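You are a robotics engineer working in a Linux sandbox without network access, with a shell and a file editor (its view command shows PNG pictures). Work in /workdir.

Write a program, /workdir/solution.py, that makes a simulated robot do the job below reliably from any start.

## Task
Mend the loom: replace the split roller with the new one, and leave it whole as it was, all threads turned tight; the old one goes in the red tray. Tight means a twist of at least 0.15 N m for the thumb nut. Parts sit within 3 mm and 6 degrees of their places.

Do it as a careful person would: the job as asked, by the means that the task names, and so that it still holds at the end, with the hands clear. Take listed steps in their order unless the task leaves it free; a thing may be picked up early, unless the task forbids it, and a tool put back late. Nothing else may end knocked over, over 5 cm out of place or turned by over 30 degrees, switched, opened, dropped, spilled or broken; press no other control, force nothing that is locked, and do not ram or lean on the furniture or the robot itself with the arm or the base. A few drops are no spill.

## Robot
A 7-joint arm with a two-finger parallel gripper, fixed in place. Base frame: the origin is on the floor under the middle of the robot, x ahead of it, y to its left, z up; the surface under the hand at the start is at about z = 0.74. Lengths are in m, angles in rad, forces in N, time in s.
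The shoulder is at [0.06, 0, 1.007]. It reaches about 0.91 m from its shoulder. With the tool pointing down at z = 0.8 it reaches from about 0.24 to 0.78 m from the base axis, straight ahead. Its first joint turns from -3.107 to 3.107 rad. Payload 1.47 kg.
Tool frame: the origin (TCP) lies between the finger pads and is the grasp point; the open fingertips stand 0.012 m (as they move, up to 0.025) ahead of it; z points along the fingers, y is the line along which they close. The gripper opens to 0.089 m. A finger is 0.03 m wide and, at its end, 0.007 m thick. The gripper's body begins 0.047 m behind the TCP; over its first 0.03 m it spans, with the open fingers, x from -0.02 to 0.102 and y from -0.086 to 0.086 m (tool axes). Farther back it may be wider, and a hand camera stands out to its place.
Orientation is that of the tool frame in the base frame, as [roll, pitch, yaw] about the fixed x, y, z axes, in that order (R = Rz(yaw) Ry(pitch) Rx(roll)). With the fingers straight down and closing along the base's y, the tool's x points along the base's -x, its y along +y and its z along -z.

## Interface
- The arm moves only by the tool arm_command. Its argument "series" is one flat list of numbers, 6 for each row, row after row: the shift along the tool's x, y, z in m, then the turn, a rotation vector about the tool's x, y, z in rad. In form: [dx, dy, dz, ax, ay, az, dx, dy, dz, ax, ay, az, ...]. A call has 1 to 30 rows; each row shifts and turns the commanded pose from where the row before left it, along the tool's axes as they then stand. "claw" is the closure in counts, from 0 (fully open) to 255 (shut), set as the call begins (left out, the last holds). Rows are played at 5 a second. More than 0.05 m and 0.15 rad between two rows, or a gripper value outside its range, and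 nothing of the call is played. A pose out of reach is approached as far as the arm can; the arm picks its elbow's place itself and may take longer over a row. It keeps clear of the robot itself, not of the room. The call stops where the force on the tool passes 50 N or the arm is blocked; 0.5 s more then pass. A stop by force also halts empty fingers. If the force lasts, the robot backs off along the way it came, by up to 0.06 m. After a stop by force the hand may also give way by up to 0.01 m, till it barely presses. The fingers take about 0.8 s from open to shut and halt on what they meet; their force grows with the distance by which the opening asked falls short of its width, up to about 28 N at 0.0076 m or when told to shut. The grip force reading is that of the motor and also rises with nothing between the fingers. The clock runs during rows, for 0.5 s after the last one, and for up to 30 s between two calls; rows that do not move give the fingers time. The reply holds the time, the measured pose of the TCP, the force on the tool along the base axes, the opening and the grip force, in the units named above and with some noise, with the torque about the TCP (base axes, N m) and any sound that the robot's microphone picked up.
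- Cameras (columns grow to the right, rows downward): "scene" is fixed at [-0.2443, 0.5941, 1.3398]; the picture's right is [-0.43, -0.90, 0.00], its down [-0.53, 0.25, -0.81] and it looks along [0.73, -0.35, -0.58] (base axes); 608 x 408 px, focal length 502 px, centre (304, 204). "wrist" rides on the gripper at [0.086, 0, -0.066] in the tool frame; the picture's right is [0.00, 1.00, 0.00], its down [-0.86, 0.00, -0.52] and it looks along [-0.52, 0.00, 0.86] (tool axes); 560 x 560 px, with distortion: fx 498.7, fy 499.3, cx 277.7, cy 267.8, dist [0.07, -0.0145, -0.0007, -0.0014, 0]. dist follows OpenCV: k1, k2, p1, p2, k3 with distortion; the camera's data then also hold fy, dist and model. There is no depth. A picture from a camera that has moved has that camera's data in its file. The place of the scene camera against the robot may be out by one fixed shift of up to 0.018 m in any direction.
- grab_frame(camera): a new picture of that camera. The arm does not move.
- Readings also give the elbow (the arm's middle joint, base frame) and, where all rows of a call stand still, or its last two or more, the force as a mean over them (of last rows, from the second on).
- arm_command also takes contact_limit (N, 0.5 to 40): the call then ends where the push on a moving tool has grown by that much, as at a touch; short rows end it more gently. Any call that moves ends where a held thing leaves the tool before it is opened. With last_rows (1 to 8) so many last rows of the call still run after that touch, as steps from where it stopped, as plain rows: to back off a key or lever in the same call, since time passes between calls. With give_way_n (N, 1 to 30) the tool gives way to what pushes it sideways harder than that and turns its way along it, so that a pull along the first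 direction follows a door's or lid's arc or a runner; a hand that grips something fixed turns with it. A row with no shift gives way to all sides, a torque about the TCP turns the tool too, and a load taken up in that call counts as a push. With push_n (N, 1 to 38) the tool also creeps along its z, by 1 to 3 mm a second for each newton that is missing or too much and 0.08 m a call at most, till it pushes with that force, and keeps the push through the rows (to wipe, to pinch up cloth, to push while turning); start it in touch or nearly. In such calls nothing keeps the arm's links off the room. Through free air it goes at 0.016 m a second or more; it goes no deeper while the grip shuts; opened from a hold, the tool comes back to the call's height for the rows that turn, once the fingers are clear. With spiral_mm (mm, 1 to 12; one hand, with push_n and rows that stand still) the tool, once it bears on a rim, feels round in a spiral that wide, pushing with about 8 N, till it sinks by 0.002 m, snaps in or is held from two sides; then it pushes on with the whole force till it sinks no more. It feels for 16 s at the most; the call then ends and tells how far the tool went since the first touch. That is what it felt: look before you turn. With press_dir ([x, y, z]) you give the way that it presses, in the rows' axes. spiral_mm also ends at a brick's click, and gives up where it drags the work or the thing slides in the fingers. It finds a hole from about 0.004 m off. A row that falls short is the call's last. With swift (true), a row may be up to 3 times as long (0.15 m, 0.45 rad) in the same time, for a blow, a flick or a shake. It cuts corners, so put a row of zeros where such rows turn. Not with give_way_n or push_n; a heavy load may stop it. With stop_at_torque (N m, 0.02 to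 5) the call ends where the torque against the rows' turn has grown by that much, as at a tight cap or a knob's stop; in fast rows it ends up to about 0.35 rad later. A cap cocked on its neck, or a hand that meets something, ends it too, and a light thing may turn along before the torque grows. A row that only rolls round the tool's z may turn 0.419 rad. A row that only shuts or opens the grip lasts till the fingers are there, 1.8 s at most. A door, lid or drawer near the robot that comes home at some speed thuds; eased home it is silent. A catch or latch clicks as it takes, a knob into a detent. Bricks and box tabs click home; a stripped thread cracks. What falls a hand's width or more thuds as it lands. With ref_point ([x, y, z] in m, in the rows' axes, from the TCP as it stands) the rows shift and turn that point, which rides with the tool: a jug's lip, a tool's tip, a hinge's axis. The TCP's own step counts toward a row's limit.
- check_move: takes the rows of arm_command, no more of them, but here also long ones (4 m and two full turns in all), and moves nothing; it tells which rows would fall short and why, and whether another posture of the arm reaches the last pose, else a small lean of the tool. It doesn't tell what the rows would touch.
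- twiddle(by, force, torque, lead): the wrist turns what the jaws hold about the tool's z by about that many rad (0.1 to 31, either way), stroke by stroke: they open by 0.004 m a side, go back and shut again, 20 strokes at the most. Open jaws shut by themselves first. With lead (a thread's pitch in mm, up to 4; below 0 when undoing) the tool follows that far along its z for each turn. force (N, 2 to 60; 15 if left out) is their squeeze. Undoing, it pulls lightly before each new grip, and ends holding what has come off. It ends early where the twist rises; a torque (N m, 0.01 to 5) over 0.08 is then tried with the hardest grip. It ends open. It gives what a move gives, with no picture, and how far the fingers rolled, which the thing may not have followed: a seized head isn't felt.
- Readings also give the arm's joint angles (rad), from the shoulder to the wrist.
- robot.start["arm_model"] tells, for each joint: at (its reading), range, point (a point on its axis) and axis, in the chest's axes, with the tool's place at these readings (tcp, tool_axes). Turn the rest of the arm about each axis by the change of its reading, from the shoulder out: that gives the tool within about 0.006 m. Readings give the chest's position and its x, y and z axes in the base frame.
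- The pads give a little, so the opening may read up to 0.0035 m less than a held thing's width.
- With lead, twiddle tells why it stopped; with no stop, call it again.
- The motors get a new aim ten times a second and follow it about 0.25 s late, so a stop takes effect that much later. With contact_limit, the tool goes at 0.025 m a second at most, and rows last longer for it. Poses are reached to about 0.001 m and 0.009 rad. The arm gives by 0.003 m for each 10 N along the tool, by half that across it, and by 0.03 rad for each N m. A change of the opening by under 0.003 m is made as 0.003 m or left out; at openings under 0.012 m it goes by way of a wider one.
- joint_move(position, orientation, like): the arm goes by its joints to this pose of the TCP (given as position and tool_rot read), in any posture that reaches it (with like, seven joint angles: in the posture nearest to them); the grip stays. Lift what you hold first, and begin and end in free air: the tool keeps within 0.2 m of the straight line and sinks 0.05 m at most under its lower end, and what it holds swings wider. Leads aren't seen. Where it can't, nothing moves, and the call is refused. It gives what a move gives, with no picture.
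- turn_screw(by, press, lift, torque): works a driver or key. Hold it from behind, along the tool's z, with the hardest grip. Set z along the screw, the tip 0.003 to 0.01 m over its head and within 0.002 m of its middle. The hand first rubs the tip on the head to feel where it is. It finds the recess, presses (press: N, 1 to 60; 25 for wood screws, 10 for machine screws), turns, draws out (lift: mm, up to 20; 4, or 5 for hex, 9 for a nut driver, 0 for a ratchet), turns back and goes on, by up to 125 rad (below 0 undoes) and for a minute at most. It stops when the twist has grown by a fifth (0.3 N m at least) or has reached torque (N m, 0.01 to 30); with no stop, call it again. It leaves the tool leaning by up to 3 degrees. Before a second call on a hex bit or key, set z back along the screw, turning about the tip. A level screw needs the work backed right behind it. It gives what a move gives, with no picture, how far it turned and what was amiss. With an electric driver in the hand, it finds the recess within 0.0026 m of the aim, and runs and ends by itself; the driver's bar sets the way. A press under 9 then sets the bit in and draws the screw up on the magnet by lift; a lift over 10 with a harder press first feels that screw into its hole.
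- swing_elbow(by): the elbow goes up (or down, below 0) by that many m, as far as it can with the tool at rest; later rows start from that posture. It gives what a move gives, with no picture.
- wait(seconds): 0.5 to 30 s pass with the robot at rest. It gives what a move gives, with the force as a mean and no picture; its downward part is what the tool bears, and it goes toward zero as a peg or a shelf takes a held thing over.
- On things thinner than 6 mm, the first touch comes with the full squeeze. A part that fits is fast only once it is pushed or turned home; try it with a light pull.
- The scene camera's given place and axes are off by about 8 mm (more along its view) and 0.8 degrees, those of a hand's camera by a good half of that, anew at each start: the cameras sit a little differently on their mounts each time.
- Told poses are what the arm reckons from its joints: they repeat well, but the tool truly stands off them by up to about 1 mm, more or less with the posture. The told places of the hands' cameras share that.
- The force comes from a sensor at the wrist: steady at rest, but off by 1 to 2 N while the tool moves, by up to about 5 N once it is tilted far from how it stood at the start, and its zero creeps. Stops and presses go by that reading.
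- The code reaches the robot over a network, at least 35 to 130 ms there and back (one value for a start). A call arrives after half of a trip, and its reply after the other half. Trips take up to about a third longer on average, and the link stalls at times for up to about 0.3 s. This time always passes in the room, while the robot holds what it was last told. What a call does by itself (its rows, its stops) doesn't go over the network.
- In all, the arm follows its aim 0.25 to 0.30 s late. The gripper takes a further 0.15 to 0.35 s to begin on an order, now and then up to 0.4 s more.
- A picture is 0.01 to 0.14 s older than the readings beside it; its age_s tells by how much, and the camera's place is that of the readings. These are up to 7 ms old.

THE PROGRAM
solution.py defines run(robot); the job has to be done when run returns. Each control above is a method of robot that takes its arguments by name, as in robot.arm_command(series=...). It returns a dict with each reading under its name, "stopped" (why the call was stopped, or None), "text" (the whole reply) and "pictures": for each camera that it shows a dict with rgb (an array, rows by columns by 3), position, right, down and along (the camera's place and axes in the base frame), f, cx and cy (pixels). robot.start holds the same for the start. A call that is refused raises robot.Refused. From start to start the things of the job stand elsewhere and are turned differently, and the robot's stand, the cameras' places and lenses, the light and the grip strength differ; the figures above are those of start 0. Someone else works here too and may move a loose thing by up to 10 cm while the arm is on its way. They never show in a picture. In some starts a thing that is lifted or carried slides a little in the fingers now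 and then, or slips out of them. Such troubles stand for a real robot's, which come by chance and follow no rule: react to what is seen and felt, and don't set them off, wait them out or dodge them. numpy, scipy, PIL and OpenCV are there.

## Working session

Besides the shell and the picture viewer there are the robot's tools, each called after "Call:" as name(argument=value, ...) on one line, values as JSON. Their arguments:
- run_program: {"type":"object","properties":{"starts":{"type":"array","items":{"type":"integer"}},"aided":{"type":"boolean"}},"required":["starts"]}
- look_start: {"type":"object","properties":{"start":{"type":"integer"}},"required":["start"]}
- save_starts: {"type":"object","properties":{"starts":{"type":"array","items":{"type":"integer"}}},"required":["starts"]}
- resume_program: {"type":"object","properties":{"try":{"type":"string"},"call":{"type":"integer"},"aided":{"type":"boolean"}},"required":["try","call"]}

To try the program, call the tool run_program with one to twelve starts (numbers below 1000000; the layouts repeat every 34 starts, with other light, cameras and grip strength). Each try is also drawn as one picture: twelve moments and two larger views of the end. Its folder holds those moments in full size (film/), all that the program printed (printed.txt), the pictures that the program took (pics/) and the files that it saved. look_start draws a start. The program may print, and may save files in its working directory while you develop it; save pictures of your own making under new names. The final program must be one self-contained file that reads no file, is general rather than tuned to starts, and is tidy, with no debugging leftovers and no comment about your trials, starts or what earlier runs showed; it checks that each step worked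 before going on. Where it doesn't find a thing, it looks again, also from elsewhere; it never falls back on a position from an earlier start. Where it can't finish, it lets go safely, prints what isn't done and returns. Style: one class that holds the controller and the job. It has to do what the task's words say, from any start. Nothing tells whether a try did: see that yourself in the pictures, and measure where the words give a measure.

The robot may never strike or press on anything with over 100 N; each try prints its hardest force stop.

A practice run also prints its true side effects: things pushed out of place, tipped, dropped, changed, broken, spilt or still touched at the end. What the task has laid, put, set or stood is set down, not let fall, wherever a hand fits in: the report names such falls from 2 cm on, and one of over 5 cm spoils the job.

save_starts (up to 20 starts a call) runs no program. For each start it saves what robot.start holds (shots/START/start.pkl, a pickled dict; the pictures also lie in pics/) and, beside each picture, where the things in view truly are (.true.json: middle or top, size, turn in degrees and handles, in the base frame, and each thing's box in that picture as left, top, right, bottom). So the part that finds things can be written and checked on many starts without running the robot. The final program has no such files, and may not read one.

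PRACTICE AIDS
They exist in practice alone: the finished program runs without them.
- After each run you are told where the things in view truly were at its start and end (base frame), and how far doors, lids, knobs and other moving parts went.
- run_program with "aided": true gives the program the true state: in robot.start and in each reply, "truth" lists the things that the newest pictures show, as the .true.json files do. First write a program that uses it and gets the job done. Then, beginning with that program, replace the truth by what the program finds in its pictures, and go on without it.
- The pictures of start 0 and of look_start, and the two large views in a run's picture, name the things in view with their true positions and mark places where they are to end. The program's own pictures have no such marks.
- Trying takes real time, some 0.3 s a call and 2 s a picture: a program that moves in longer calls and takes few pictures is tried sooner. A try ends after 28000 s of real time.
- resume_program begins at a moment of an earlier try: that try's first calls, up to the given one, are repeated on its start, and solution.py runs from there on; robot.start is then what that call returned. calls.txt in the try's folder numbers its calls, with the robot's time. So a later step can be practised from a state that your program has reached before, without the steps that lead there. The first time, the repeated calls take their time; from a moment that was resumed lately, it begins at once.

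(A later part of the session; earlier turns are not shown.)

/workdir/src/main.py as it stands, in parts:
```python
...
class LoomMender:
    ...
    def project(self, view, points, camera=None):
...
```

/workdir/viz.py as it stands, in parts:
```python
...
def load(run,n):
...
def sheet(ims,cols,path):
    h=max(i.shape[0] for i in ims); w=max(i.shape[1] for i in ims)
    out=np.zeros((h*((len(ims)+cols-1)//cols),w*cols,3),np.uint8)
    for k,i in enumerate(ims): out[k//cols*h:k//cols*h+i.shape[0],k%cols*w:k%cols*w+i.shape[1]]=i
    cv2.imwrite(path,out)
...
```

```bash
cd /workdir && sed -n 880,1355p src/main.py
```

```text
            if cost < best[0]:
                best = min(best, (cost + self.awkwardness(pose @ grip.pose, points, part), pose), key=lambda option: option[0])
        return best

    def grips(self, kind):
        handling = HANDLING[kind]
        return [self.grip_of(kind, *choice) for choice in product(handling.pitches, handling.depths, handling.offsets, (16, 8))]

    def tipping_grips(self, nut, change):
        """Grips on a tipped nut with which it can be turned back by so many degrees, the fingers' corners off the ground."""
        height, grips = self.rest_of(nut)[1], []
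        head = inverse(nut.pose) @ levelled(nut.pose @ frame(HANDLING["nut"].level * Z))
        for yaw, first, play in product(range(0, 360, 30), range(-28, 67, 4) if change else (0, 14, -14, 28), (16, 8)):
            last = first + change * np.sign(180 - yaw)
            if (change and yaw % 180 != 90) or not -28 <= last <= 66:
                continue
            ends = [(height, first * DEGREE), (HANDLING["nut"].level if change < 60 else 14 * MM, last * DEGREE)]
            depth, shift = max((min((level - 1.5 * MM + shift * np.sin(pitch) - 15 * MM * abs(np.sin(pitch))) / np.cos(pitch)
                                    for level, pitch in ends), shift) for shift in np.array([0, -3, 3, -6, 6]) * MM * bool(change or first))
            axes = downward(yaw * DEGREE) @ turn(first * DEGREE * Y)
            pose = head @ frame(axes @ [shift, 0, depth - finger_reach(HANDLING["nut"].width)], axes)
            if depth > 0:
                grips.append(Grip(max(abs(first), abs(last)) / 15 + (play < 16), pose, HANDLING["nut"].width + play * MM))
        return grips

    def plan(self, part, goals, grips):
        """The grip that best suits both where the part is and one of the goals, with the pose to take it in, or None."""
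        best = np.inf, None
        for grip in sorted(grips, key=lambda grip: grip.cost):
            here, pose = self.easiest(part, grip, [(grip.cost, part.pose)], best[0])
            if pose is not None:
                cost, goal = self.easiest(part, grip, [(here + cost, goal) for cost, goal in goals], best[0])
                if goal is not None:
                    best = cost, (grip, pose)
        return best[1]

    def parking(self, part):
        """Free places on the felt along the board's near edge, and for the bar on the loom's base; the nearer the cheaper."""
        points, rest = filling(SHAPES[part.kind], (5, 5, 2)), HANDLING[part.kind].rest
        spots = [(self.board.pose @ frame((x, -0.1, rest), turn(np.pi / 2 * Z)), self.board) for x in np.arange(-0.26, 0.27, 0.02)]
        if part.kind == "bar":
            spots.append((lifted(self.loom.pose, LOOM_BASE), self.loom))
        return [(np.linalg.norm((pose - part.pose)[:2, 3]) / 0.05, pose) for pose, ground in spots
                if self.room(apply(pose, points), self.others(part, self.board, ground)) > 25 * MM]

    def tipped_parking(self, nut, tilt):
        """The free places for a nut that is to lie at that tilt (degrees), pointing any way."""
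        if not tilt:
            return self.parking(nut)
        tipped = spin(-tilt * DEGREE * X) @ frame(-HANDLING["nut"].level * Z)
        rim = filling([post(9, (6.5, 15.5))], (2, 2, 2)) @ turn(np.pi / 4 * Z)
        tipped = lifted(tipped, -apply(tipped, rim)[:, 2].min())
        return [(cost, pose @ spin(yaw * DEGREE * Z) @ tipped) for cost, pose in self.parking(nut) for yaw in range(0, 360, 30)]

    def plan_rescue(self, part):
        """Free places for a fallen part, and the plan to take it there; a tipped nut is turned toward upright if it can be."""
        if part.kind != "nut" or tilt_of(part.pose) < 0.5:
            places = self.parking(part)
            return places, self.plan(part, places, self.grips(part.kind))
        tilt, _, better = self.rest_of(part)
        for target in (better, tilt):
            places = self.tipped_parking(part, target)
            chosen = self.plan(part, places, self.tipping_grips(part, tilt - target))
            if chosen:
                break
        return places, chosen

    def in_tray(self):
        return [(abs(x) / 10, self.tray.pose @ frame(np.array([x, 0, 18]) * MM)) for x in (0, -12, 12)]

    # ---------------------------------------------------------------- handling

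    def approach(self, part, grip, goal):
        """Hovers with open fingers over where the part is to be gripped and, unless it is hidden, checks that it is there."""
        self.grip = grip
        self.travel(self.pulled_in(goal @ HOVER), claw=self.claw(grip.opening))
        view, points = self.snap(), apply(part.pose, filling(SHAPES[part.kind], (3, 3, 2)))
        in_sight, unhidden = (self.visible(view, points, parts).sum() for parts in ([], self.others(part, self.board)))
        if part.seat is not None or unhidden > 0.6 * in_sight:
            self.check(view, part)

    def reach_in(self, part, goal):
        self.move(goal @ CLEAR)
        self.feel(goal, 3 * MM)
        if np.linalg.norm(self.tool()[:3, 3] - goal[:3, 3]) > 3.5 * MM:
            part.lost = part.seat is None
            raise Trouble(f"the fingers met something on their way to the {part.name}")

    def close_on(self, part):
        self.play([STILL], claw=255)
        tipped = part.kind == "nut" and tilt_of(part.pose) > 0.5
        if not -(11 if tipped else 3) * MM < self.reading["grip_width"] - HANDLING[part.kind].width < 3 * MM:
            part.lost = part.seat is None
            raise Trouble(f"the fingers did not close on the {part.name}")

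    def hold(self, part):
        """Notes that the part now rides in the fingers, which have centred it between them."""
        seen = row_of(self.grip.pose @ inverse(self.tool()) @ part.pose)
        self.in_hand = inverse(self.grip.pose) @ pose_of(seen * [0, 1, 1, 1, 0, 0])
        self.held, part.seat = part, None
        if part.kind == "nut":
            self.first_seen = self.seen_in_hand(self.snap())

    def take(self, part, chosen):
        """Grips a part as planned and lifts it clear."""
        if not chosen:
            part.lost = part.seat is None
            raise Trouble(f"there is no way to grip the {part.name}")
        grip, planned = chosen
        twin = inverse(part.pose) @ planned
        self.approach(part, grip, planned @ grip.pose)
        pose = part.pose @ twin
        self.reach_in(part, pose @ grip.pose)
        self.close_on(part)
        entry = HANDLING[part.kind].entry * (part.seat is not None)
        part.pose = pose
        self.hold(part)
        if self.feel(lifted(self.aim, entry + 8 * MM), 4 * MM, limit=5):
            raise Trouble(f"the {part.name} does not come up")

    def pick(self, part, goals, grips=None):
        """Takes up a part with a grip that suits the goals; if there is none, it is first moved to a handier place."""
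        grips = grips or self.grips(part.kind)
        chosen = self.plan(part, goals, grips)
        if not chosen:
            self.take(part, self.plan(part, self.parking(part), self.grips(part.kind)))
            self.set_down(self.parking(part))
            chosen = self.plan(part, goals, grips)
        self.take(part, chosen)

    def seen_in_hand(self, view):
        """The held part's pose in the tool's frame, as the picture shows it; of a nut, only how high it sits."""
        part = self.held
        part.pose = view.tool @ self.in_hand
        slack = [0.5 * MM, 0, 5 * MM, 0, 0, 0] if part.kind == "nut" else [0.5 * MM, 5 * MM, 5 * MM, 0.2, 0, 0.005]
        self.fit([view], [part], slack, shift=40)
        return inverse(view.tool) @ part.pose

    def check_grip(self, view):
        """Measures anew how the held part sits in the fingers; a nut, which they mostly hide, must not have slid."""
        part, seen = self.held, self.seen_in_hand(view)
        if part.kind != "nut":
            self.in_hand = seen
        if (self.reading["grip_width"] < HANDLING[part.kind].width - 3 * MM
                or part.kind == "nut" and np.linalg.norm((seen - self.first_seen)[:3, 3]) > 1.3 * MM):
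            raise Trouble(f"the {part.name} has slid in the fingers")

    def easiest_goal(self, goals):
        goal = self.easiest(self.held, self.grip._replace(pose=inverse(self.in_hand)), goals)[1]
        if goal is None:
            raise Trouble(f"the {self.held.name} cannot be put in place as it is held")
        return goal

    def carry(self, goal, height):
        """Carries the held part to that height over the goal and takes a picture."""
        self.travel(lifted(goal, height) @ inverse(self.in_hand))
        return self.snap()

    def let_go(self):
        self.held = None
        self.play([STILL], claw=self.claw(self.grip.opening))
        above = self.pulled_in(self.aim @ HOVER)
        self.move(self.aim @ CLEAR, above, above)

    def set_down(self, goals):
        """Lowers the held part at one of the goals till it rests, and lets go."""
        part, goal = self.held, self.easiest_goal(goals)
        view = self.carry(goal, 30 * MM)
        if part.kind != "nut":
            self.in_hand = self.seen_in_hand(view)
        above = goal @ inverse(self.in_hand)
        rests = self.feel(lifted(above, 6 * MM), 3 * MM) or self.feel(lifted(above, -12 * MM), 1.2 * MM)
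        if not rests or self.tool()[2, 3] > above[2, 3] + 15 * MM:
            raise Trouble(f"the {part.name} did not come to rest where it should")
        self.let_go()
        part.pose = goal
        part.lost = tilt_of(goal) > 0.7 or not self.confirm([self.snap()], part, self.slack(part), shift=22)

    def insert(self, goal):
        """Lowers the held part into its place in the loom, and checks by its depth that it has gone in."""
        part, entry = self.held, HANDLING[self.held.kind].entry
        seat = inverse(self.loom.pose) @ goal
        for probe in PROBES:
            if not probe.any():
                view = self.carry(self.loom.pose @ seat, entry + 12 * MM)
                self.check_grip(view)
                self.track_loom(view)
            goal = self.loom.pose @ seat @ frame(np.r_[probe, 0]) @ inverse(self.in_hand)
            self.move(lifted(goal, entry + 5 * MM), lifted(goal, entry + 5 * MM))
            touched = self.feel(lifted(goal, -6 * MM), 0.7 * MM if part.kind == "nut" else 1.3 * MM)
            if touched and self.tool()[2, 3] < goal[2, 3] + min(entry / 2, 8 * MM):
                return
            self.move(lifted(goal, entry + 5 * MM), stride=10 * MM)
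        raise Trouble(f"the {part.name} does not go into its place")

    # ---------------------------------------------------------------- turning nuts

    def nut_pose(self, place, roll):
        """The pose of an upright nut in which the gripping hand's camera stands at roll from straight outward."""
        return frame(place, turn((self.outward(place) + roll - np.pi / 2) * Z))

    def stroke_for(self, nut):
        """The hand's pitch (degrees) and the sweep (rad) with which the nut can be turned on its stud."""
        place = apply(self.loom.pose, nut.home[:3, 3] + 25 * MM * Z)
        for pitch, sweep in STROKES:
            tools = [self.nut_pose(place, side * sweep * DEGREE / 2) @ self.nut_grip(pitch, 0).pose for side in SIDES]
            if min(self.spare_reach(tool) for tool in tools) > 10 * MM:
                return pitch, sweep * DEGREE
        raise Trouble("a thumb nut is out of reach")

    def nut_grip(self, pitch, rise):
        """A grip for turning a nut that stands so high over its seat; it keeps the fingertips well above the spring."""
        depth = min(2 + rise / MM + 9 * np.sin(pitch * DEGREE), HANDLING["nut"].depths[0])
        return self.grip_of("nut", pitch, depth, offset=6 * bool(pitch), play=12)

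    def rise(self, nut):
        return nut.seat[2, 3] - nut.home[2, 3]

    def roll(self, nut):
        return self.coordinates(self.tool(), self.reading["joint angles"][6])[6] - self.outward(nut.pose[:3, 3])

    def screw_rows(self, angle, rise, pace=0.41):
        """Rows that turn the hand about the axis of the nut that it grips, anticlockwise from above."""
        leans = abs(self.grip.pose[2, 2]) < 0.9999
        count = int(abs(angle) / (min(pace, 0.14) if leans else pace)) + 1
        screw = frame(rise / count * Z, turn(angle / count * Z))
        return [row_of(inverse(self.grip.pose) @ screw @ self.grip.pose)] * count

    def twist(self, nut, angle, pace=0.41, **options):
        """Turns the gripped nut along its thread; returns how far it got."""
        before = self.roll(nut)
        self.play(self.screw_rows(angle, LEAD * angle / FULL_TURN, pace), **options)
        turned = self.roll(nut) - before
        if nut.seat is not None:
            nut.seat = lifted(nut.seat, LEAD * turned / FULL_TURN)
            nut.seat[2, 3] = np.clip(nut.seat[2, 3], nut.home[2, 3], nut.home[2, 3] + THREAD_TURNS * LEAD)
            nut.pose = self.loom.pose @ nut.seat
        return turned

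    def grip_nut(self, nut, pitch, roll):
        """Comes to a nut on its stud and grips it, with the hand at that roll."""
        grip = self.nut_grip(pitch, self.rise(nut))
        self.approach(nut, grip, self.nut_pose(nut.pose[:3, 3], roll) @ grip.pose)
        self.stud = nut.pose[:2, 3]
        self.reach_in(nut, self.nut_pose(nut.pose[:3, 3], roll) @ grip.pose)
        self.idle_torque = self.reading["ft_torque"][2]
        self.close_on(nut)

    def regrip(self, nut, pitch, roll):
        """Lets go of the nut, turns the hand above it to that roll and grips it again.

        The hand keeps to one axis unless the nut is clearly off it: following each picture would walk the loom along.
        """
        self.play([STILL], claw=self.claw(self.grip.opening))
        self.play([np.r_[12 * MM * self.grip.pose[2, :3], 0, 0, 0]] + self.screw_rows(roll - self.roll(nut), 0) + [STILL])
        self.track_loom(self.snap())
        if np.linalg.norm(nut.pose[:2, 3] - self.stud) > 3.5 * MM:
            self.stud = nut.pose[:2, 3]
        self.grip = self.nut_grip(pitch, self.rise(nut))
        self.move(self.nut_pose(np.r_[self.stud, nut.pose[2, 3]], roll) @ self.grip.pose, stride=6 * MM)
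        self.idle_torque = self.reading["ft_torque"][2]
        self.close_on(nut)

    def held_by_thread(self):
        """Pulls lightly on the gripped nut; if it does not come, the hand goes back down."""
        before = self.aim
        if self.feel(lifted(before, 5 * MM), 0.6 * MM):
            self.play(self.rows_through([before]))
            return True
        return False

    def unscrew(self, nut):
        """Turns a nut till it comes off its stud, and holds it."""
        pitch, sweep = self.stroke_for(nut)
        self.grip_nut(nut, pitch, -sweep / 2)
        for _ in range(int((THREAD_TURNS + 4) * FULL_TURN / sweep)):
            if self.twist(nut, sweep) < sweep / 2:
                raise Trouble("the thumb nut does not turn")
            if self.rise(nut) > (THREAD_TURNS - 0.1) * LEAD and not self.held_by_thread():
                self.held, self.in_hand, nut.seat = nut, inverse(self.grip.pose), None
                self.move(lifted(self.aim, 8 * MM))
                return
            self.regrip(nut, pitch, -sweep / 2)
        raise Trouble("the thumb nut does not come off")

    def start_thread(self, nut, pitch, sweep):
        """Sets the held nut on its stud and turns it till the thread holds it."""
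        seat = lifted(nut.home, THREAD_TURNS * LEAD)
        for _ in range(3):
            self.insert(self.nut_pose(apply(self.loom.pose, seat[:3, 3]), sweep / 2))
            turned = self.twist(nut, -sweep, stop_at_torque=0.15)
            if self.held_by_thread():
                self.held, nut.seat = None, lifted(seat, LEAD * turned / FULL_TURN)
                nut.pose = self.loom.pose @ nut.seat
                self.stud = nut.pose[:2, 3]
                return
            self.move(lifted(self.aim, 8 * MM))
        raise Trouble("the thumb nut's thread does not take")

    def nip(self, nut):
        """Turns on in small steps for as long as the nut resists; tells whether it has taken the full twist."""
        twists = []
        while len(twists) < 3 or (twists[-1] > 0.06 and len(twists) < 10):
            self.twist(nut, -0.045)
            twists.append(self.reading["ft_torque"][2] - self.idle_torque)
            if twists[-1] > TIGHT + 0.03 or (len(twists) > 1 and min(twists[-2:]) > TIGHT):
                return True
        return np.median(twists[-4:]) > 0.8 * TIGHT

    def tighten(self, nut, pitch, sweep):
        """Runs the gripped nut down, briskly while it is far from its seat, and nips it up."""
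        for _ in range(80):
            left = self.roll(nut) + sweep / 2
            if left < 0.15:
                self.regrip(nut, pitch, sweep / 2)
                left = sweep
            to_seat = self.rise(nut) / LEAD * FULL_TURN - 1.5
            if to_seat > 0.5:
                self.twist(nut, -min(left, to_seat), stop_at_torque=0.12)
            else:
                self.twist(nut, -left, pace=0.1, stop_at_torque=0.12)
            if self.reading["stopped"] and self.nip(nut):
                return
        raise Trouble("the thumb nut does not get tight")

    # ---------------------------------------------------------------- the job

    def lay_aside(self, part):
        """Lays a part that has fallen on something, or tipped over, upright in a free place."""
        bar = self.bars[self.end]
        for _ in range(8):
            if part.lost:
                self.find(part)
            height = part.pose[2, 3] - HANDLING[part.kind].rest
            if tilt_of(part.pose) < 0.02 and min(abs(height - level) for level in self.grounds(part)) < 2 * MM:
                return
            places, chosen = self.plan_rescue(part)
            if not chosen and bar.seat is not None and all(self.nuts[self.end, side].seat is None for side in SIDES):
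                self.take_off(bar)
            else:
                self.take(part, chosen)
                self.set_down(places)
        raise Trouble(f"the {part.name} does not stay upright")

    def grounds(self, part):
        return [self.felt(), self.felt() - BOARD_THICKNESS] + [self.felt() + LOOM_BASE] * (part.kind == "bar")

    def take_off(self, part):
        """Takes a nut or the bar off the loom and lays it aside."""
        if part.seat is not None:
            if part.kind == "nut":
                self.unscrew(part)
            else:
                self.pick(part, self.parking(part))
            self.set_down(self.parking(part))
        self.lay_aside(part)

    def scrap(self, roller):
        """Lays a roller in the tray, unless it lies there."""
        self.refresh(self.tray)
        if not self.lies_in_tray(roller):
            self.pick(roller, self.in_tray())
            self.set_down(self.in_tray())
            self.refresh(self.tray)
        self.check(self.snap(), roller)
        if not self.lies_in_tray(roller):
            raise Trouble(f"the {roller.name} is not in the tray")
        roller.lost = False

    def lies_in_tray(self, roller):
        ends = apply(inverse(self.tray.pose) @ roller.pose, [-64 * MM * Y, 64 * MM * Y])
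        return np.all(abs(ends) < np.array([47, 84, 24]) * MM)

    def put_in(self, part):
        """Puts the roller or the bar in its place in the loom."""
        if part.seat is None:
            self.pick(part, [(0, self.loom.pose @ part.home)])
            self.insert(self.easiest_goal([(0, self.loom.pose @ part.home)]))
            self.let_go()
            part.lost, view = True, self.snap()
            part.pose = self.loom.pose @ part.home
            self.track_loom(view)
            if not self.sits(view, part, part.home):
                raise Trouble(f"the {part.name} does not sit right")
            part.seat, part.lost = part.home, False

    def fasten(self, nut):
        """Puts a nut on its stud, unless it is there, and turns it tight."""
        pitch, sweep = self.stroke_for(nut)
        if nut.seat is None:
            self.lay_aside(nut)
            self.put_in(self.bars[self.end])
            self.pick(nut, [(0, self.loom.pose @ lifted(nut.home, THREAD_TURNS * LEAD))], [self.nut_grip(pitch, np.inf)])
            self.start_thread(nut, pitch, sweep)
            self.regrip(nut, pitch, sweep / 2)
        else:
            self.grip_nut(nut, pitch, min(sweep / 2, 1.0))
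        self.tighten(nut, pitch, sweep)
        self.let_go()
        view = self.snap()
        self.track_loom(view)
        if not self.sits(view, nut, nut.home):
            self.take_off(nut)
            raise Trouble("the thumb nut jammed before it was down on the bar")
        nut.seat = nut.home

    def inspect(self):
        """Looks once more at the tray and the mended end, which leaves the hand high above them."""
        self.scrap(self.old)
        view = self.look(self.bars[self.end].pose[:3, 3], 0.27, tilt=0.2)
        self.track_loom(view)
        wrong = [part.name for part in (self.new, self.bars[self.end], *(self.nuts[self.end, side] for side in SIDES))
                 if not self.sits(view, part, part.home)]
        if wrong:
            raise Trouble("not seen in place: " + ", ".join(wrong))

    def stand_clear(self):
        """Sets down what the hand holds, opens it and lifts it clear."""
        self.aim = self.tool()
        if self.held:
            self.move(lifted(self.aim, 10 * MM))
            self.unwind()
            tilt = self.rest_of(self.held)[0] if self.held.kind == "nut" else 0
            self.set_down(self.tipped_parking(self.held, tilt))
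        elif self.grip and self.aim[2, 3] < self.felt() + LOOM_HEIGHT + 30 * MM:
            self.let_go()
        self.unwind()
        self.move(self.raised(self.aim))

    def persist(self, action, *parts):
        """Does a step; after trouble it stands clear, finds what is lost and tries again."""
        trouble = None
        for _ in range(ATTEMPTS):
            try:
                if trouble:
                    self.stand_clear()
                for part in self.parts:
                    if part.lost and action != self.survey:
                        self.relocate(part)
                return action(*parts)
            except Trouble as latest:
                trouble = latest
                print(f"Trying again: {trouble}.")
        raise trouble

    def mend(self):
        left = ["find the loom and its parts", "mend the loom"]
        try:
            self.persist(self.survey)
            bar = self.bars[self.end]
            order = sorted(SIDES, key=lambda side: np.linalg.norm((self.loom.pose @ self.nuts[self.end, side].home)[:2, 3]))
            near, far = (self.nuts[self.end, side] for side in order)
            steps = [("take off the near thumb nut", self.take_off, near),
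                     ("take off the far thumb nut", self.take_off, far),
                     ("take off the spring bar", self.take_off, bar),
                     ("lay the split roller in the tray", self.scrap, self.old),
                     ("put in the new roller", self.put_in, self.new),
                     ("put back the spring bar", self.put_in, bar),
                     ("screw on the far thumb nut", self.fasten, far),
                     ("screw on the near thumb nut", self.fasten, near),
                     *(("tighten a thumb nut at the other end", self.fasten, self.nuts[-self.end, side]) for side in order),
                     ("check the result", self.inspect)]
            for number, (_, action, *parts) in enumerate(steps):
                left = [title for title, *_ in steps[number:]]
                self.persist(action, *parts)
            print("The loom is mended.")
        except (Trouble, self.robot.Refused) as trouble:
            print(f"Stopped: {trouble}. Not done: {'; '.join(left)}.")
            try:
                self.stand_clear()
            except (Trouble, self.robot.Refused) as trouble:
                print(f"The hand is not clear: {trouble}.")


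def run(robot):
    LoomMender(robot).mend()
```

```bash
cd /workdir && cat src/dev.py build.py mkres.py ed.py viz.py t5.py rep.py lg.sh; ls; ls runs | tail -30
```

```text
# ------------------------------------------------------------------ development wrapper (not part of the final program)
import copy, pickle, time, traceback
np.set_printoptions(suppress=True, precision=1, linewidth=220)
SKIP = ('time_s','position','tool_rot','wrist_force','ft_torque','grip_width','grasp_force','joint angles','elbow','chest position','chest axes',"joints allow a turn about the tool's z of",'mean force')
class Spy:
    def __init__(s, robot):
        s.robot, s.start, s.Refused, s.calls, s.n, s.truth, s.t = robot, robot.start, robot.Refused, CALLS0, 0, [], 0
        s.log = open('log.txt', 'w')
    def say(s, *a):
        print(f'[{s.calls} {s.t:.0f}s]', *a, file=s.log, flush=True)
    def arm_command(s, **k):
        r = s.robot.arm_command(**k); s.calls += 1; s.t = r['time_s']
        extra = [l[:60] for l in r['text'].split('\n') if l.split(':')[0] not in SKIP and l.strip()]
        o = {a: b for a, b in k.items() if a != 'series'}
        s.say('      .', len(k['series']) // 6, o or '', np.array(r['position']) * 1000, 'F', r.get('mean force', r['wrist_force']), 'T', r['ft_torque'][2], 'w', r['grip_width'], 'q7', r['joint angles'][6], 'Q' + str(np.round(r['joint angles'], 1)) if max(abs(r['joint angles'][2]), abs(r['joint angles'][4])) > 0.9 else '', extra or '')
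        return r
    def joint_move(s, **k):
        r = s.robot.joint_move(**k); s.calls += 1; s.say(' ! joint_move joint_move', r['stopped']); return r
    def grab_frame(s, **k):
        r = s.robot.grab_frame(**k); s.calls += 1; s.n += 1; s.truth = r.get('truth', [])
        return r
NAMES = {'frame': ['loom frame'], 'bar': ['spring bar'], 'nut': ['thumb nut'], 'roller': ['roller', 'split roller'], 'tray': ['red tray'], 'board': ['green project board']}
MID = {'frame': .0415, 'bar': .009, 'nut': .008, 'roller': 0, 'tray': .011, 'board': -.004}
class Dev(LoomMender):
    def state(s):
        return {k: v for k, v in s.__dict__.items() if k != 'robot'}
    def err(s, part):
        if part.pose is None: return None
        c = apply(part.pose, MID[part.kind] * Z)
        T = [np.array(t['centre']) for t in s.robot.truth if t['name'] in NAMES[part.kind] and 'centre' in t]
        return (c - min(T, key=lambda t: np.linalg.norm(t - c))) * 1000 if T else None
    def snap(s):
        v = super().snap(); v.n = s.robot.n
        d = dict(lens={**v.lens, 'rgb': cv2.imencode('.jpg', v.lens['rgb'][..., ::-1], [cv2.IMWRITE_JPEG_QUALITY, 97])[1]}, opening=v.opening, truth=s.robot.truth,
                 parts=[vars(p) for p in s.parts], error=s.camera_error, mount=s.mount, in_hand=s.in_hand, held=[i for i, p in enumerate(s.parts) if p is s.held])
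        pickle.dump(d, open(f'v{s.robot.n:03d}.pkl', 'wb')); s.robot.say('    snap', s.robot.n)
        return v
    def fit(s, views, parts, slack, *a, **k):
        b = parts[0].pose; r = super().fit(views, parts, slack, *a, **k)
        if not getattr(s, 'quiet', 0): s.robot.say('    fit', [v.n for v in views], parts[0].kind, len(parts), round(float(r), 2), 'moved', row_of(inverse(b) @ parts[0].pose) * 1000, 'err', s.err(parts[0]))
        return r
    def seen_in_hand(s, view):
        r = super().seen_in_hand(view)
        s.robot.say('    in hand vs aim', row_of(inverse(s.in_hand) @ r) * 1000, 'vs first', row_of(inverse(s.first_seen) @ r) * 1000 if s.held.kind == 'nut' and s.first_seen is not None else '')
        return r
    def recognise(s, views, part):
        s.quiet = 1; t = time.process_time(); r = super().recognise(views, part); s.quiet = 0
        s.robot.say('    recognise', [v.n for v in views], part.name, r and ('at', (part.pose[:3, 3] * 1000).round(1), 'tilt', round(float(np.degrees(tilt_of(part.pose))), 1), 'err', s.err(part)), 'cpu', round(time.process_time() - t, 1))
        return r
    def move(s, *a, **k):
        super().move(*a, **k); lag = row_of(inverse(s.aim) @ s.tool()) * 1000
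        if np.linalg.norm(lag[:3]) > 1.3: s.robot.say('    LAG', lag)
def traced(name):
    def f(s, *a, **k):
        s.robot.say(' >', name, *[x.name for x in a if hasattr(x, 'name')]); t = time.process_time()
        try: r = getattr(LoomMender, name)(s, *a, **k)
        except Trouble as e: s.robot.say(' !', name, e); raise
        if name == 'plan' and r: s.robot.say('   plan', round(r[0].cost, 2), row_of(r[0].pose @ inverse(frame(axes=downward(np.pi / 2)))) * 1000, r[0].opening, 'spin', round(float(np.degrees(np.arcsin(r[1][2, 0]))), 1), 'cpu', round(time.process_time() - t, 1))
        elif isinstance(r, (bool, float, np.floating, np.bool_)) or name == 'stroke_for': s.robot.say('   =', name, r)
        return r
    f.__name__ = name; setattr(Dev, name, f)
for n in 'survey find find_loom relocate plan pick take set_down insert unscrew start_thread tighten held_by_thread sits darkness stand_clear stroke_for let_go nip examine lay_aside'.split(): traced(n)
def persist(s, action, *parts):
    s.count = getattr(s, 'count', 0) + 1
    if s.count < getattr(s, 'skip_to', 0) or s.count > (getattr(s, 'stop_after', None) or 99): return
    pickle.dump((s.robot.calls, s.count, {k: v for k, v in s.state().items() if k not in ('grip', 'reading')}), open(f'state{s.count}.pkl', 'wb'))
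    s.robot.say('STEP', s.count, action.__name__, *[p.name for p in parts])
    return LoomMender.persist(s, action, *parts)
Dev.persist = persist
def run(robot):
    d = Dev(Spy(robot))
    if RESUME:
        import base64
        _, count, st = pickle.loads(base64.b64decode(RESUME))
        st.pop('aim'); d.__dict__.update(st); d.count, d.skip_to = 0, count
    try: d.mend()
    except Exception: print(traceback.format_exc()[-1500:])
    d.robot.say('END')
import sys,pickle,base64
s=open('src/main.py').read()
if len(sys.argv)>1 and sys.argv[1]=='final':
    open('solution.py','w').write(s); sys.exit()
res,calls=None,0
if len(sys.argv)>1:
    b=open(sys.argv[1],'rb').read(); calls=pickle.loads(b)[0]; res=base64.b64encode(b).decode(); print('resume at call',calls)
open('solution.py','w').write(s+f'\nRESUME={res!r}\nCALLS0={calls}\n'+open('src/dev.py').read())
import sys,pickle,os
import numpy as np
calls,count,st=pickle.load(open(sys.argv[1],'rb'))
stop=None
exec(sys.argv[2] if len(sys.argv)>2 else '')
st['stop_after']=stop
pickle.dump((calls,count,st),open('res.pkl','wb'))
os.system('python build.py res.pkl')
import re
class Ed:
    def __init__(s,p='src/main.py'): s.p=p; s.t=open(p).read()
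    def rep(s,a,b,n=1):
        assert s.t.count(a)==n,(s.t.count(a),a); s.t=s.t.replace(a,b)
    def fn(s,name,new):
        m=re.search(r'\n    def '+name+r'\(.*?(?=\n\n    def |\n\n    # ---|\n\n\n)',s.t,re.S); assert m,name
        s.t=s.t[:m.start()]+('\n'+new.strip('\n') if new.strip() else '')+s.t[m.end()+(0 if new.strip() else 1):]
    def save(s): compile(s.t,s.p,'exec'); open(s.p,'w').write(s.t)
import sys,pickle,importlib.util,cv2,numpy as np
from types import SimpleNamespace as NS
spec=importlib.util.spec_from_file_location('main','src/main.py'); M=importlib.util.module_from_spec(spec); spec.loader.exec_module(M)
np.set_printoptions(suppress=True,precision=2,linewidth=200)
def load(run,n):
    d=pickle.load(open(f'runs/{run}/v{n:03d}.pkl','rb'))
    m=object.__new__(M.LoomMender); m.mount=d['mount']; m.camera_error=d['error']; m.parts=[NS(**p) for p in d['parts']]
    g=lambda k:next((p for p in m.parts if p.name==k),None)
    m.board,m.loom,m.tray,m.new,m.old=g('board'),g('loom'),g('tray'),g('new roller'),g('split roller')
    m.in_hand=d['in_hand']; m.held=m.parts[d['held'][0]] if d['held'] else None
    m.reading={'grip_width':d['opening']}
    lens=dict(d['lens']); lens['rgb']=cv2.imdecode(lens['rgb'],1)[...,::-1].copy()
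    v=m.view_of(lens); v.truth=d['truth']; v.raw=lens['rgb']
    return m,v
def draw(m,v,parts=None,scale=2,crop=None):
    im=cv2.resize(v.raw[...,::-1].copy(),None,fx=scale,fy=scale,interpolation=cv2.INTER_CUBIC)
    parts=[p for p in (m.parts if parts is None else parts) if p.pose is not None]
    if parts:
        pts,ways=m.edges(v,parts)
        if len(pts):
            _,_,q=m.matches(v,pts,ways,1.2,0)
            for p,k in zip(m.project(v,pts),q):
                cv2.circle(im,tuple(np.rint((p+.5)*scale-.5).astype(int)),1,(0,255,0) if k>.4 else (255,0,255),-1)
    if crop: im=im[crop[1]*scale:crop[3]*scale,crop[0]*scale:crop[2]*scale]
    return im
def sheet(ims,cols,path):
    h=max(i.shape[0] for i in ims); w=max(i.shape[1] for i in ims)
    out=np.zeros((h*((len(ims)+cols-1)//cols),w*cols,3),np.uint8)
    for k,i in enumerate(ims): out[k//cols*h:k//cols*h+i.shape[0],k%cols*w:k%cols*w+i.shape[1]]=i
    cv2.imwrite(path,out)
if __name__=='__main__':
    ims=[]
    for a in sys.argv[2:]:
        m,v=load(sys.argv[1],int(a)); ims.append(draw(m,v,scale=1))
    sheet(ims,min(3,len(ims)),'o.png')
import sys,time
from viz import *
run=sys.argv[1]; ims=[]
for group in sys.argv[2:]:
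    ns=[int(a) for a in group.split(',')]
    m,v=load(run,ns[-1]); vs=[load(run,n)[1] for n in ns]
    part=[p for p in m.parts if p.kind=='nut' and p.seat is None][-1] if not any(p.lost for p in m.parts) else [p for p in m.parts if p.lost][0]
    t=time.process_time(); ok=m.recognise(vs,part)
    T=[t_ for t_ in v.truth if t_['name']=='thumb nut' and t_.get('tilt')]
    print(ns,part.name,ok,ok and (M.apply(part.pose,.008*M.Z)*1000,np.degrees(M.tilt_of(part.pose)),np.degrees(M.heading(part.pose[:3,2]))),[(x['centre'],x['yaw'],x['tilt']) for x in T],round(time.process_time()-t,1))
    if ok:
        c=m.project(v,part.pose[:3,3]).astype(int).clip(50,510); ims.append(draw(m,v,[part],4,(c[0]-50,c[1]-50,c[0]+50,c[1]+50)))
if ims: sheet(ims,4,'o.png')
import sys,re,glob
for run in sorted(sum([glob.glob('runs/'+a) for a in sys.argv[1:]],[])):
    L=open(run+'/log.txt').read().split('\n'); out=[]; step=0; pecks=None
    for l in L:
        c=l[1:].split(' ')[0]
        if 'STEP' in l: step=l.split('STEP')[1].split()[0]
        if ' > insert' in l: pecks=0
        if pecks is not None and re.search(r"\. (2[01]|[2-9]\d) \{'contact_limit': 3.0\}.*stopped in row (\d\d|[5-9])",l): pecks+=1
        if pecks is not None and (' > let_go' in l or 'stop_at_torque' in l or ' ! ' in l):
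            if pecks>1: out.append(f's{step}@{c} pecks {pecks}')
            pecks=None
        if ' ! ' in l:
            t=l.split(' ! ')[1].split(' ',1)[1]
            if not out or not out[-1].endswith(f'@{c} {t}'): out.append(f's{step}@{c} {t}')
    lag=[l for l in L if 'LAG' in l]
    print(run[5:],'| '.join(out),f'[lags {len(lag)}]')
#!/bin/bash
# lg.sh RUN FROM TO : log lines between two calls
awk -F'[][ ]' -v a=$2 -v b=$3 '$2>=a && $2<=b' runs/$1/log.txt | grep -v "colour_share\|> sits\|> plan\|> stroke_for\|> has_ring\|> darkness\|> held_by\|> nip" | sed "s/stopped in row \([0-9]*\): \(.\{12\}\).*/STOP \1 \2/; s/contact_limit/cl/; s/stop_at_torque/sat/; s/  */ /g" | cut -c1-${4:-170}
base.py
build.py
cal.pkl
d003.npy
drift.py
drops.py
dump.py
ed.py
ex1.py
ex2.py
ex3.py
ex4.py
ex5.py
ex6.py
ex7.py
ex8.py
ex9.py
lg.sh
m1.py
mkres.py
o.png
off.py
pics
rep.py
res.pkl
runs
sc.py
shots
show.py
solution.py
src
start0
t1.py
t2.py
t3.py
t4.py
t5.py
t6.py
tab.py
view
vis.py
viz.py
020_start23
020_start30
020_start6
020_start9
021_start1
021_start11
021_start12
021_start2
021_start29
021_start30
021_start6
021_start9
022_start0
023_start11
023_start12
023_start2
023_start22
023_start25
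023_start26
023_start6
023_start7
024_start22
025_start13
025_start14
025_start15
025_start16
025_start22
025_start3
025_start4
025_start5
```

```bash
cd /workdir && cp src/main.py src/main_v4.py && ./lg.sh 025_start13 140 200 190 | head -120; python - <<'E'
from viz import *
ims=[]
for n in (33,34,35,36,37):
    m,v=load('025_start13',n)
    T=[t for t in v.truth if t['name']=='thumb nut' and t.get('tilt')]
    print(n,T[:1])
E
```

```text
[140 272s] . 11 [626.8 352.3 860.5] F [0.8, -0.3, 0.3] T -0.01 w 0.0239 q7 -1.775 
[141 274s] . 9 {'cl': 3.0} [626.8 352.3 860.5] F [0.0, 0.0, -0.6] T 0.02 w 0.0239 q7 -1.775 ['STOP 6 the force on
[142 275s] . 1 [626.8 352.3 860.5] F [0.2, -0.1, 0.1] T 0.02 w 0.0239 q7 -1.775 
[142 275s] = held_by_thread True
[143 276s] . 1 {'claw': 149} [626.8 352.3 860.5] F [0.12, -0.04, -0.1] T 0.0 w 0.0372 q7 -1.775 
[144 279s] . 13 [626.6 352.5 872.3] F [-0.1, -0.2, -0.1] T 0.0 w 0.0372 q7 2.161 
[145 279s] snap 31
[145 279s] fit [31] frame 8 0.61 moved [-0.2 0.3 0. 0. 0. 0.4] err [0.2 1.3 0.2]
[146 281s] . 3 [626.7 352.8 860.3] F [0.3, -0.2, 0.2] T 0.0 w 0.0372 q7 2.161 
[147 282s] . 1 {'claw': 255} [626.5 352.8 860.5] F [-0.13, -0.23, 0.19] T 0.0 w 0.0255 q7 2.161 
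[148 285s] . 11 [626.7 352.4 860.6] F [-0.1, -0.2, 0.1] T 0.01 w 0.0255 q7 -1.775 
[149 288s] . 9 {'cl': 3.0} [626.3 352.6 865.8] F [0.2, -0.3, -0.4] T 0.0 w 0.0255 q7 -1.777 
[149 288s] = held_by_thread False
[150 288s] . 1 [626.4 352.3 873.8] F [0.1, -0.1, -0.5] T 0.0 w 0.0255 q7 -1.78 
[150 288s] > set_down
[151 291s] . 26 [598.9 296.8 886.1] F [0.0, 0.2, 0.2] T 0.0 w 0.0 q7 -1.082 ['heard: thud', 'STOP 8 the held thi
[151 291s] ! set_down the thumb nut slipped out of the fingers
[151 291s] > stand_clear
[152 292s] . 1 [598.9 296.7 886.1] F [0.18, -0.18, -0.05] T 0.0 w 0.0 q7 -1.086 
[152 292s] > relocate thumb nut
[153 295s] . 14 {'claw': 0} [628.5 355.3 956.8] F [0.15, 0.0, 0.15] T 0.0 w 0.0889 q7 0.211 
[154 295s] snap 32
[154 295s] fit [32] frame 7 0.6 moved [ 0.3 0.3 0. 0. 0. -1.3] err [0.7 1.3 0.2]
[154 295s] fit [32] nut 1 0.16 moved [ 1. -2.1 0.9 6.9 -0. 0. ] err [-74.6 98.1 74.6]
[154 295s] = sits False
[154 295s] > find thumb nut
[155 297s] . 6 {'claw': 0} [ 563.5 277.6 1010.2] F [-0.07, -0.47, 0.48] T 0.01 w 0.0889 q7 -0.005 
[156 297s] snap 33
[156 297s] recognise [33] thumb nut ('at', array([712.1, 248.4, 757.2]), 'tilt', 52.0, 'err', array([ 5.5, -1.6, -3.9])) cpu 2.5
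[156 297s] > examine thumb nut
[157 304s] . 18 {'claw': 0} [718.3 201.5 928.7] F [0.12, -0.05, -0.13] T 0.0 w 0.0889 q7 1.588 
[158 304s] snap 34
[159 310s] . 25 {'claw': 0} [678. 299. 929.2] F [-0.02, -0.07, -0.05] T 0.0 w 0.0889 q7 -1.258 
[160 310s] snap 35
[161 314s] . 17 {'claw': 0} [666.4 238.3 932.9] F [-0.06, -0.01, 0.42] T 0.0 w 0.0889 q7 0.347 
[162 314s] snap 36
[162 314s] recognise [34, 35, 36] thumb nut ('at', array([712.1, 248.1, 757.2]), 'tilt', 52.0, 'err', array([ 5.6, -1.8, -3.9])) cpu 10.2
[162 314s] = examine True
[162 314s] > lay_aside thumb nut
[162 314s] plan 3.47 [ 0. -12.8 28.6 907.6 -0. -0. ] 0.041 spin 0.0 cpu 1.4
[162 314s] > take thumb nut
[163 331s] . 25 {'claw': 137} [699.3 255.2 844.7] F [0.29, -0.1, -0.07] T 0.01 w 0.041 q7 -1.957 
[164 331s] snap 37
[164 331s] fit [37] nut 1 0.59 moved [-0.3 0.7 0.9 0. -7.3 5.7] err [ 4.4 -1.6 -3.9]
[165 332s] . 2 [698.1 255.9 809.3] F [0.1, 0.1, 0.3] T -0.01 w 0.041 q7 -1.953 
[166 334s] . 9 {'cl': 3.0} [698. 255.4 798.7] F [0.1, -0.1, 0.5] T 0.01 w 0.041 q7 -1.95 ['STOP 6 the force on
[167 335s] . 5 {'cl': 3.0} [697.9 255.5 798.7] F [0.0, -0.2, 0.7] T 0.0 w 0.041 q7 -1.95 ['STOP 3 the force on
[167 335s] ! take the fingers met something on their way to the thumb nut
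[167 335s] ! lay_aside the fingers met something on their way to the thumb nut
[167 335s] > stand_clear
[167 335s] > let_go
[168 336s] . 1 {'claw': 137} [698. 255.5 798.7] F [-0.01, -0.2, 0.62] T 0.0 w 0.041 q7 -1.95 
[169 338s] . 6 [698.3 255.4 858.5] F [0.07, -0.23, -0.01] T 0.0 w 0.041 q7 -1.977 
[170 338s] . 1 [697. 256.7 881.2] F [0.4, -0.1, -0.4] T 0.0 w 0.041 q7 -1.99 
[170 338s] LAG [ 1.4 0.4 0.3 -0.5 0.8 -1.7]
[170 338s] > relocate thumb nut
[171 343s] . 19 {'claw': 0} [628.7 355.8 956.2] F [0.03, -0.07, -0.07] T 0.02 w 0.0889 q7 0.234 
[172 343s] snap 38
[172 343s] fit [38] frame 7 0.61 moved [0. 0. 0. 0. 0. 0.2] err [0.7 1.3 0.2]
[172 343s] fit [38] nut 1 0.15 moved [ 1. -2.2 0.8 6.4 -0. 0. ] err [-74.6 98. 74.5]
[172 343s] = sits False
[172 343s] > find thumb nut
[173 345s] . 7 {'claw': 0} [ 672.7 234.2 1010.1] F [0.04, -0.32, 0.44] T 0.01 w 0.0889 q7 0.236 
[174 345s] snap 39
[174 345s] recognise [39] thumb nut ('at', array([713.7, 248.2, 763.9]), 'tilt', 90.0, 'err', array([ 5.4, -1.5, -2.1])) cpu 2.3
[174 345s] > examine thumb nut
[175 352s] . 17 {'claw': 0} [717.6 201.8 928.8] F [0.11, -0.31, -0.06] T 0.0 w 0.0889 q7 1.58 
[176 352s] snap 40
[177 357s] . 25 {'claw': 0} [677.2 299.7 928.7] F [0.2, 0.02, -0.19] T 0.01 w 0.0889 q7 -1.248 
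[178 357s] snap 41
[179 361s] . 17 {'claw': 0} [665.9 239. 932.7] F [0.04, -0.06, 0.25] T 0.01 w 0.0889 q7 0.346 
[180 361s] snap 42
[180 361s] recognise [40, 41, 42] thumb nut ('at', array([711.5, 247.8, 757.2]), 'tilt', 52.0, 'err', array([ 5.1, -1.9, -3.8])) cpu 9.8
[180 361s] = examine True
[180 361s] > lay_aside thumb nut
[180 361s] plan 3.47 [ -0. -12.8 28.6 907.6 -0. -0. ] 0.041 spin 0.0 cpu 1.0
[180 361s] > take thumb nut
[181 378s] . 25 {'claw': 137} [698.7 255.4 844.6] F [0.15, -0.05, -0.16] T 0.0 w 0.0407 q7 -1.936 
[182 378s] snap 43
[182 378s] fit [43] nut 1 0.53 moved [ -0.2 0.5 0.6 0. -11. 8.6] err [ 4.3 -1.8 -3.8]
[183 379s] . 2 [698.4 255.5 809.9] F [0.2, 0.0, 0.0] T 0.01 w 0.0407 q7 -1.92 
[184 381s] . 9 {'cl': 3.0} [697.8 256.1 798.7] F [-0.3, 0.0, 0.6] T -0.01 w 0.0407 q7 -1.915 ['STOP 6 the force on
[185 382s] . 5 {'cl': 3.0} [698. 255.5 798.6] F [0.1, -0.5, 0.4] T 0.0 w 0.041 q7 -1.916 ['STOP 3 the force on
[185 382s] ! take the fingers met something on their way to the thumb nut
[185 382s] ! lay_aside the fingers met something on their way to the thumb nut
[185 382s] > stand_clear
[185 382s] > let_go
[186 383s] . 1 {'claw': 137} [697.9 255.5 798.7] F [0.26, -0.07, 0.14] T 0.01 w 0.0407 q7 -1.916 
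[187 384s] . 6 [698.2 255.7 858.3] F [0.06, -0.2, 0.09] T 0.0 w 0.0407 q7 -1.95 
[188 385s] . 1 [697.5 255.1 880. ] F [0.1, -0.2, -0.3] T 0.0 w 0.0407 q7 -1.962 
[188 385s] LAG [ 0.2 -0.7 1.3 -2.1 -0. -6.2]
[188 385s] > relocate thumb nut
[189 390s] . 19 {'claw': 0} [627.9 355.1 956.7] F [0.01, -0.06, 0.04] T 0.01 w 0.0889 q7 0.22 
[190 390s] snap 44
[190 390s] fit [44] frame 7 0.61 moved [-0.2 0.2 0. 0. 0. 0.4] err [0.6 1.6 0.2]
[190 390s] fit [44] nut 1 0.14 moved [ 1.2 -2. 0.8 6.5 -0. 0. ] err [-74.4 98.4 74.5]
[190 390s] = sits False
[190 390s] > find thumb nut
[191 392s] . 7 {'claw': 0} [ 671.8 233.8 1010.3] F [-0.01, -0.29, 0.37] T 0.01 w 0.0889 q7 0.218 
[192 392s] snap 45
[192 392s] recognise [45] thumb nut ('at', array([713.8, 248.5, 763.9]), 'tilt', 90.0, 'err', array([ 5.4, -1.5, -2.1])) cpu 2.4
[192 392s] > examine thumb nut
[193 398s] . 17 {'claw': 0} [717.2 200.5 929.3] F [0.06, -0.09, -0.13] T 0.0 w 0.0889 q7 1.567 
[194 398s] snap 46
[195 404s] . 25 {'claw': 0} [677. 299.1 929.1] F [0.11, -0.3, -0.01] T 0.0 w 0.0889 q7 -1.255 
[196 404s] snap 47
[197 408s] . 17 {'claw': 0} [665.9 238.1 933.3] F [0.01, -0.2, -0.01] T 0.01 w 0.0889 q7 0.337 
[198 408s] snap 48
[198 408s] recognise [46, 47, 48] thumb nut ('at', array([711.7, 247.9, 757.2]), 'tilt', 52.0, 'err', array([ 5.3, -1.9, -3.8])) cpu 8.6
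[198 408s] = examine True
[198 408s] > lay_aside thumb nut
[198 408s] plan 3.47 [ 0. -12.8 28.6 907.6 -0. -0. ] 0.041 spin 0.0 cpu 1.1
[198 408s] > take thumb nut
[199 424s] . 25 {'claw': 137} [698.8 255.4 845. ] F [0.24, -0.05, -0.36] T 0.0 w 0.0407 q7 -1.937 
[200 424s] snap 49
[200 424s] fit [49] nut 1 0.57 moved [-0.6 0.2 0.3 0. 3.6 -2.8] err [ 4.7 -2.1 -3.8]
33 [{'name': 'thumb nut', 'centre': [0.701, 0.253, 0.766], 'size': [0.026, 0.026, 0.016], 'yaw': -68.0, 'tilt': 127, 'foot_top_z': [0.747, 0.784]}]
34 [{'name': 'thumb nut', 'centre': [0.701, 0.253, 0.766], 'size': [0.026, 0.026, 0.016], 'yaw': -68.0, 'tilt': 127, 'foot_top_z': [0.747, 0.784]}]
35 [{'name': 'thumb nut', 'centre': [0.701, 0.253, 0.766], 'size': [0.026, 0.026, 0.016], 'yaw': -68.0, 'tilt': 127, 'foot_top_z': [0.747, 0.784]}]
36 [{'name': 'thumb nut', 'centre': [0.701, 0.253, 0.766], 'size': [0.026, 0.026, 0.016], 'yaw': -68.0, 'tilt': 127, 'foot_top_z': [0.747, 0.784]}]
37 [{'name': 'thumb nut', 'centre': [0.701, 0.253, 0.766], 'size': [0.026, 0.026, 0.016], 'yaw': -68.0, 'tilt': 127, 'foot_top_z': [0.747, 0.784]}]
```

```bash
cd /workdir && python - <<'E'
from viz import *
ims=[]
for n in (33,34,35,36,37):
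    m,v=load('025_start13',n)
    c=m.project(v,np.array([.701,.253,.766])).astype(int).clip(60,500)
    ims.append(cv2.resize(v.raw[c[1]-60:c[1]+60,c[0]-60:c[0]+60,::-1],None,fx=3,fy=3,interpolation=cv2.INTER_CUBIC))
sheet(ims,5,'o.png')
E
ls runs/025_start13 | head -30; cat drops.py
```

```text
calls.txt
film
film.png
log.txt
pics
printed.txt
solution.py
state1.pkl
state2.pkl
state3.pkl
v001.pkl
v002.pkl
v003.pkl
v004.pkl
v005.pkl
v006.pkl
v007.pkl
v008.pkl
v009.pkl
v010.pkl
v011.pkl
v012.pkl
v013.pkl
v014.pkl
v015.pkl
v016.pkl
v017.pkl
v018.pkl
v019.pkl
v020.pkl
import sys,re,glob,pickle
from viz import *
ims=[]
for run in sorted(sum([glob.glob('runs/'+a) for a in sys.argv[1:]],[])):
    L=open(run+'/log.txt').read().split('\n')
    for i,l in enumerate(L):
        if 'held thing left' in l or ('slipped' in l and ' ! ' in l and not any('held thing left' in x or 'slipped' in x for x in L[i-3:i])):
            if '] F' not in l: l=[x for x in L[:i] if '] F' in x][-1]
            name=next(re.search(r'the (.*) slipped',x)[1] for x in L[i:i+6] if 'slipped' in x)
            snaps=[int(x.split()[-1]) for x in L[i:] if ' snap ' in x]
            r=run.split('/')[1]; m,v=load(r,snaps[0]); part=[p for p in m.parts if p.lost and p.name==name][0]
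            known=[p.pose[:3,3] for p in m.parts if p is not part and p.pose is not None and p.kind==part.kind]
            for n in snaps[:6]:
                m2,v=load(r,n)
                T=[t for t in v.truth if 'centre' in t and t['name'].split()[-1]==name.split()[-1] and all(np.linalg.norm(np.array(t['centre'])-k)>0.014 for k in known)]
                if T: break
            t=T[0] if T else None
            print(r,l.split(']')[0],name,re.search(r'\. (\d+)',l)[1],re.findall(r'row \d+',l),'hand',(M.apply(M.inverse(m.loom.pose),np.array(re.search(r'\[([-\d. ]+)\] F',l)[1].split(),float)/1000)*1000).round(),'->',t and ((M.apply(M.inverse(m.loom.pose),t['centre'])*1000).round(),t['yaw']+45,t.get('tilt')))
            if t:
                c=m2.project(v,np.array(t['centre'])).astype(int).clip(110,450); ims.append(v.raw[c[1]-110:c[1]+110,c[0]-110:c[0]+110,::-1])
if ims: sheet(ims,6,'o.png')
```

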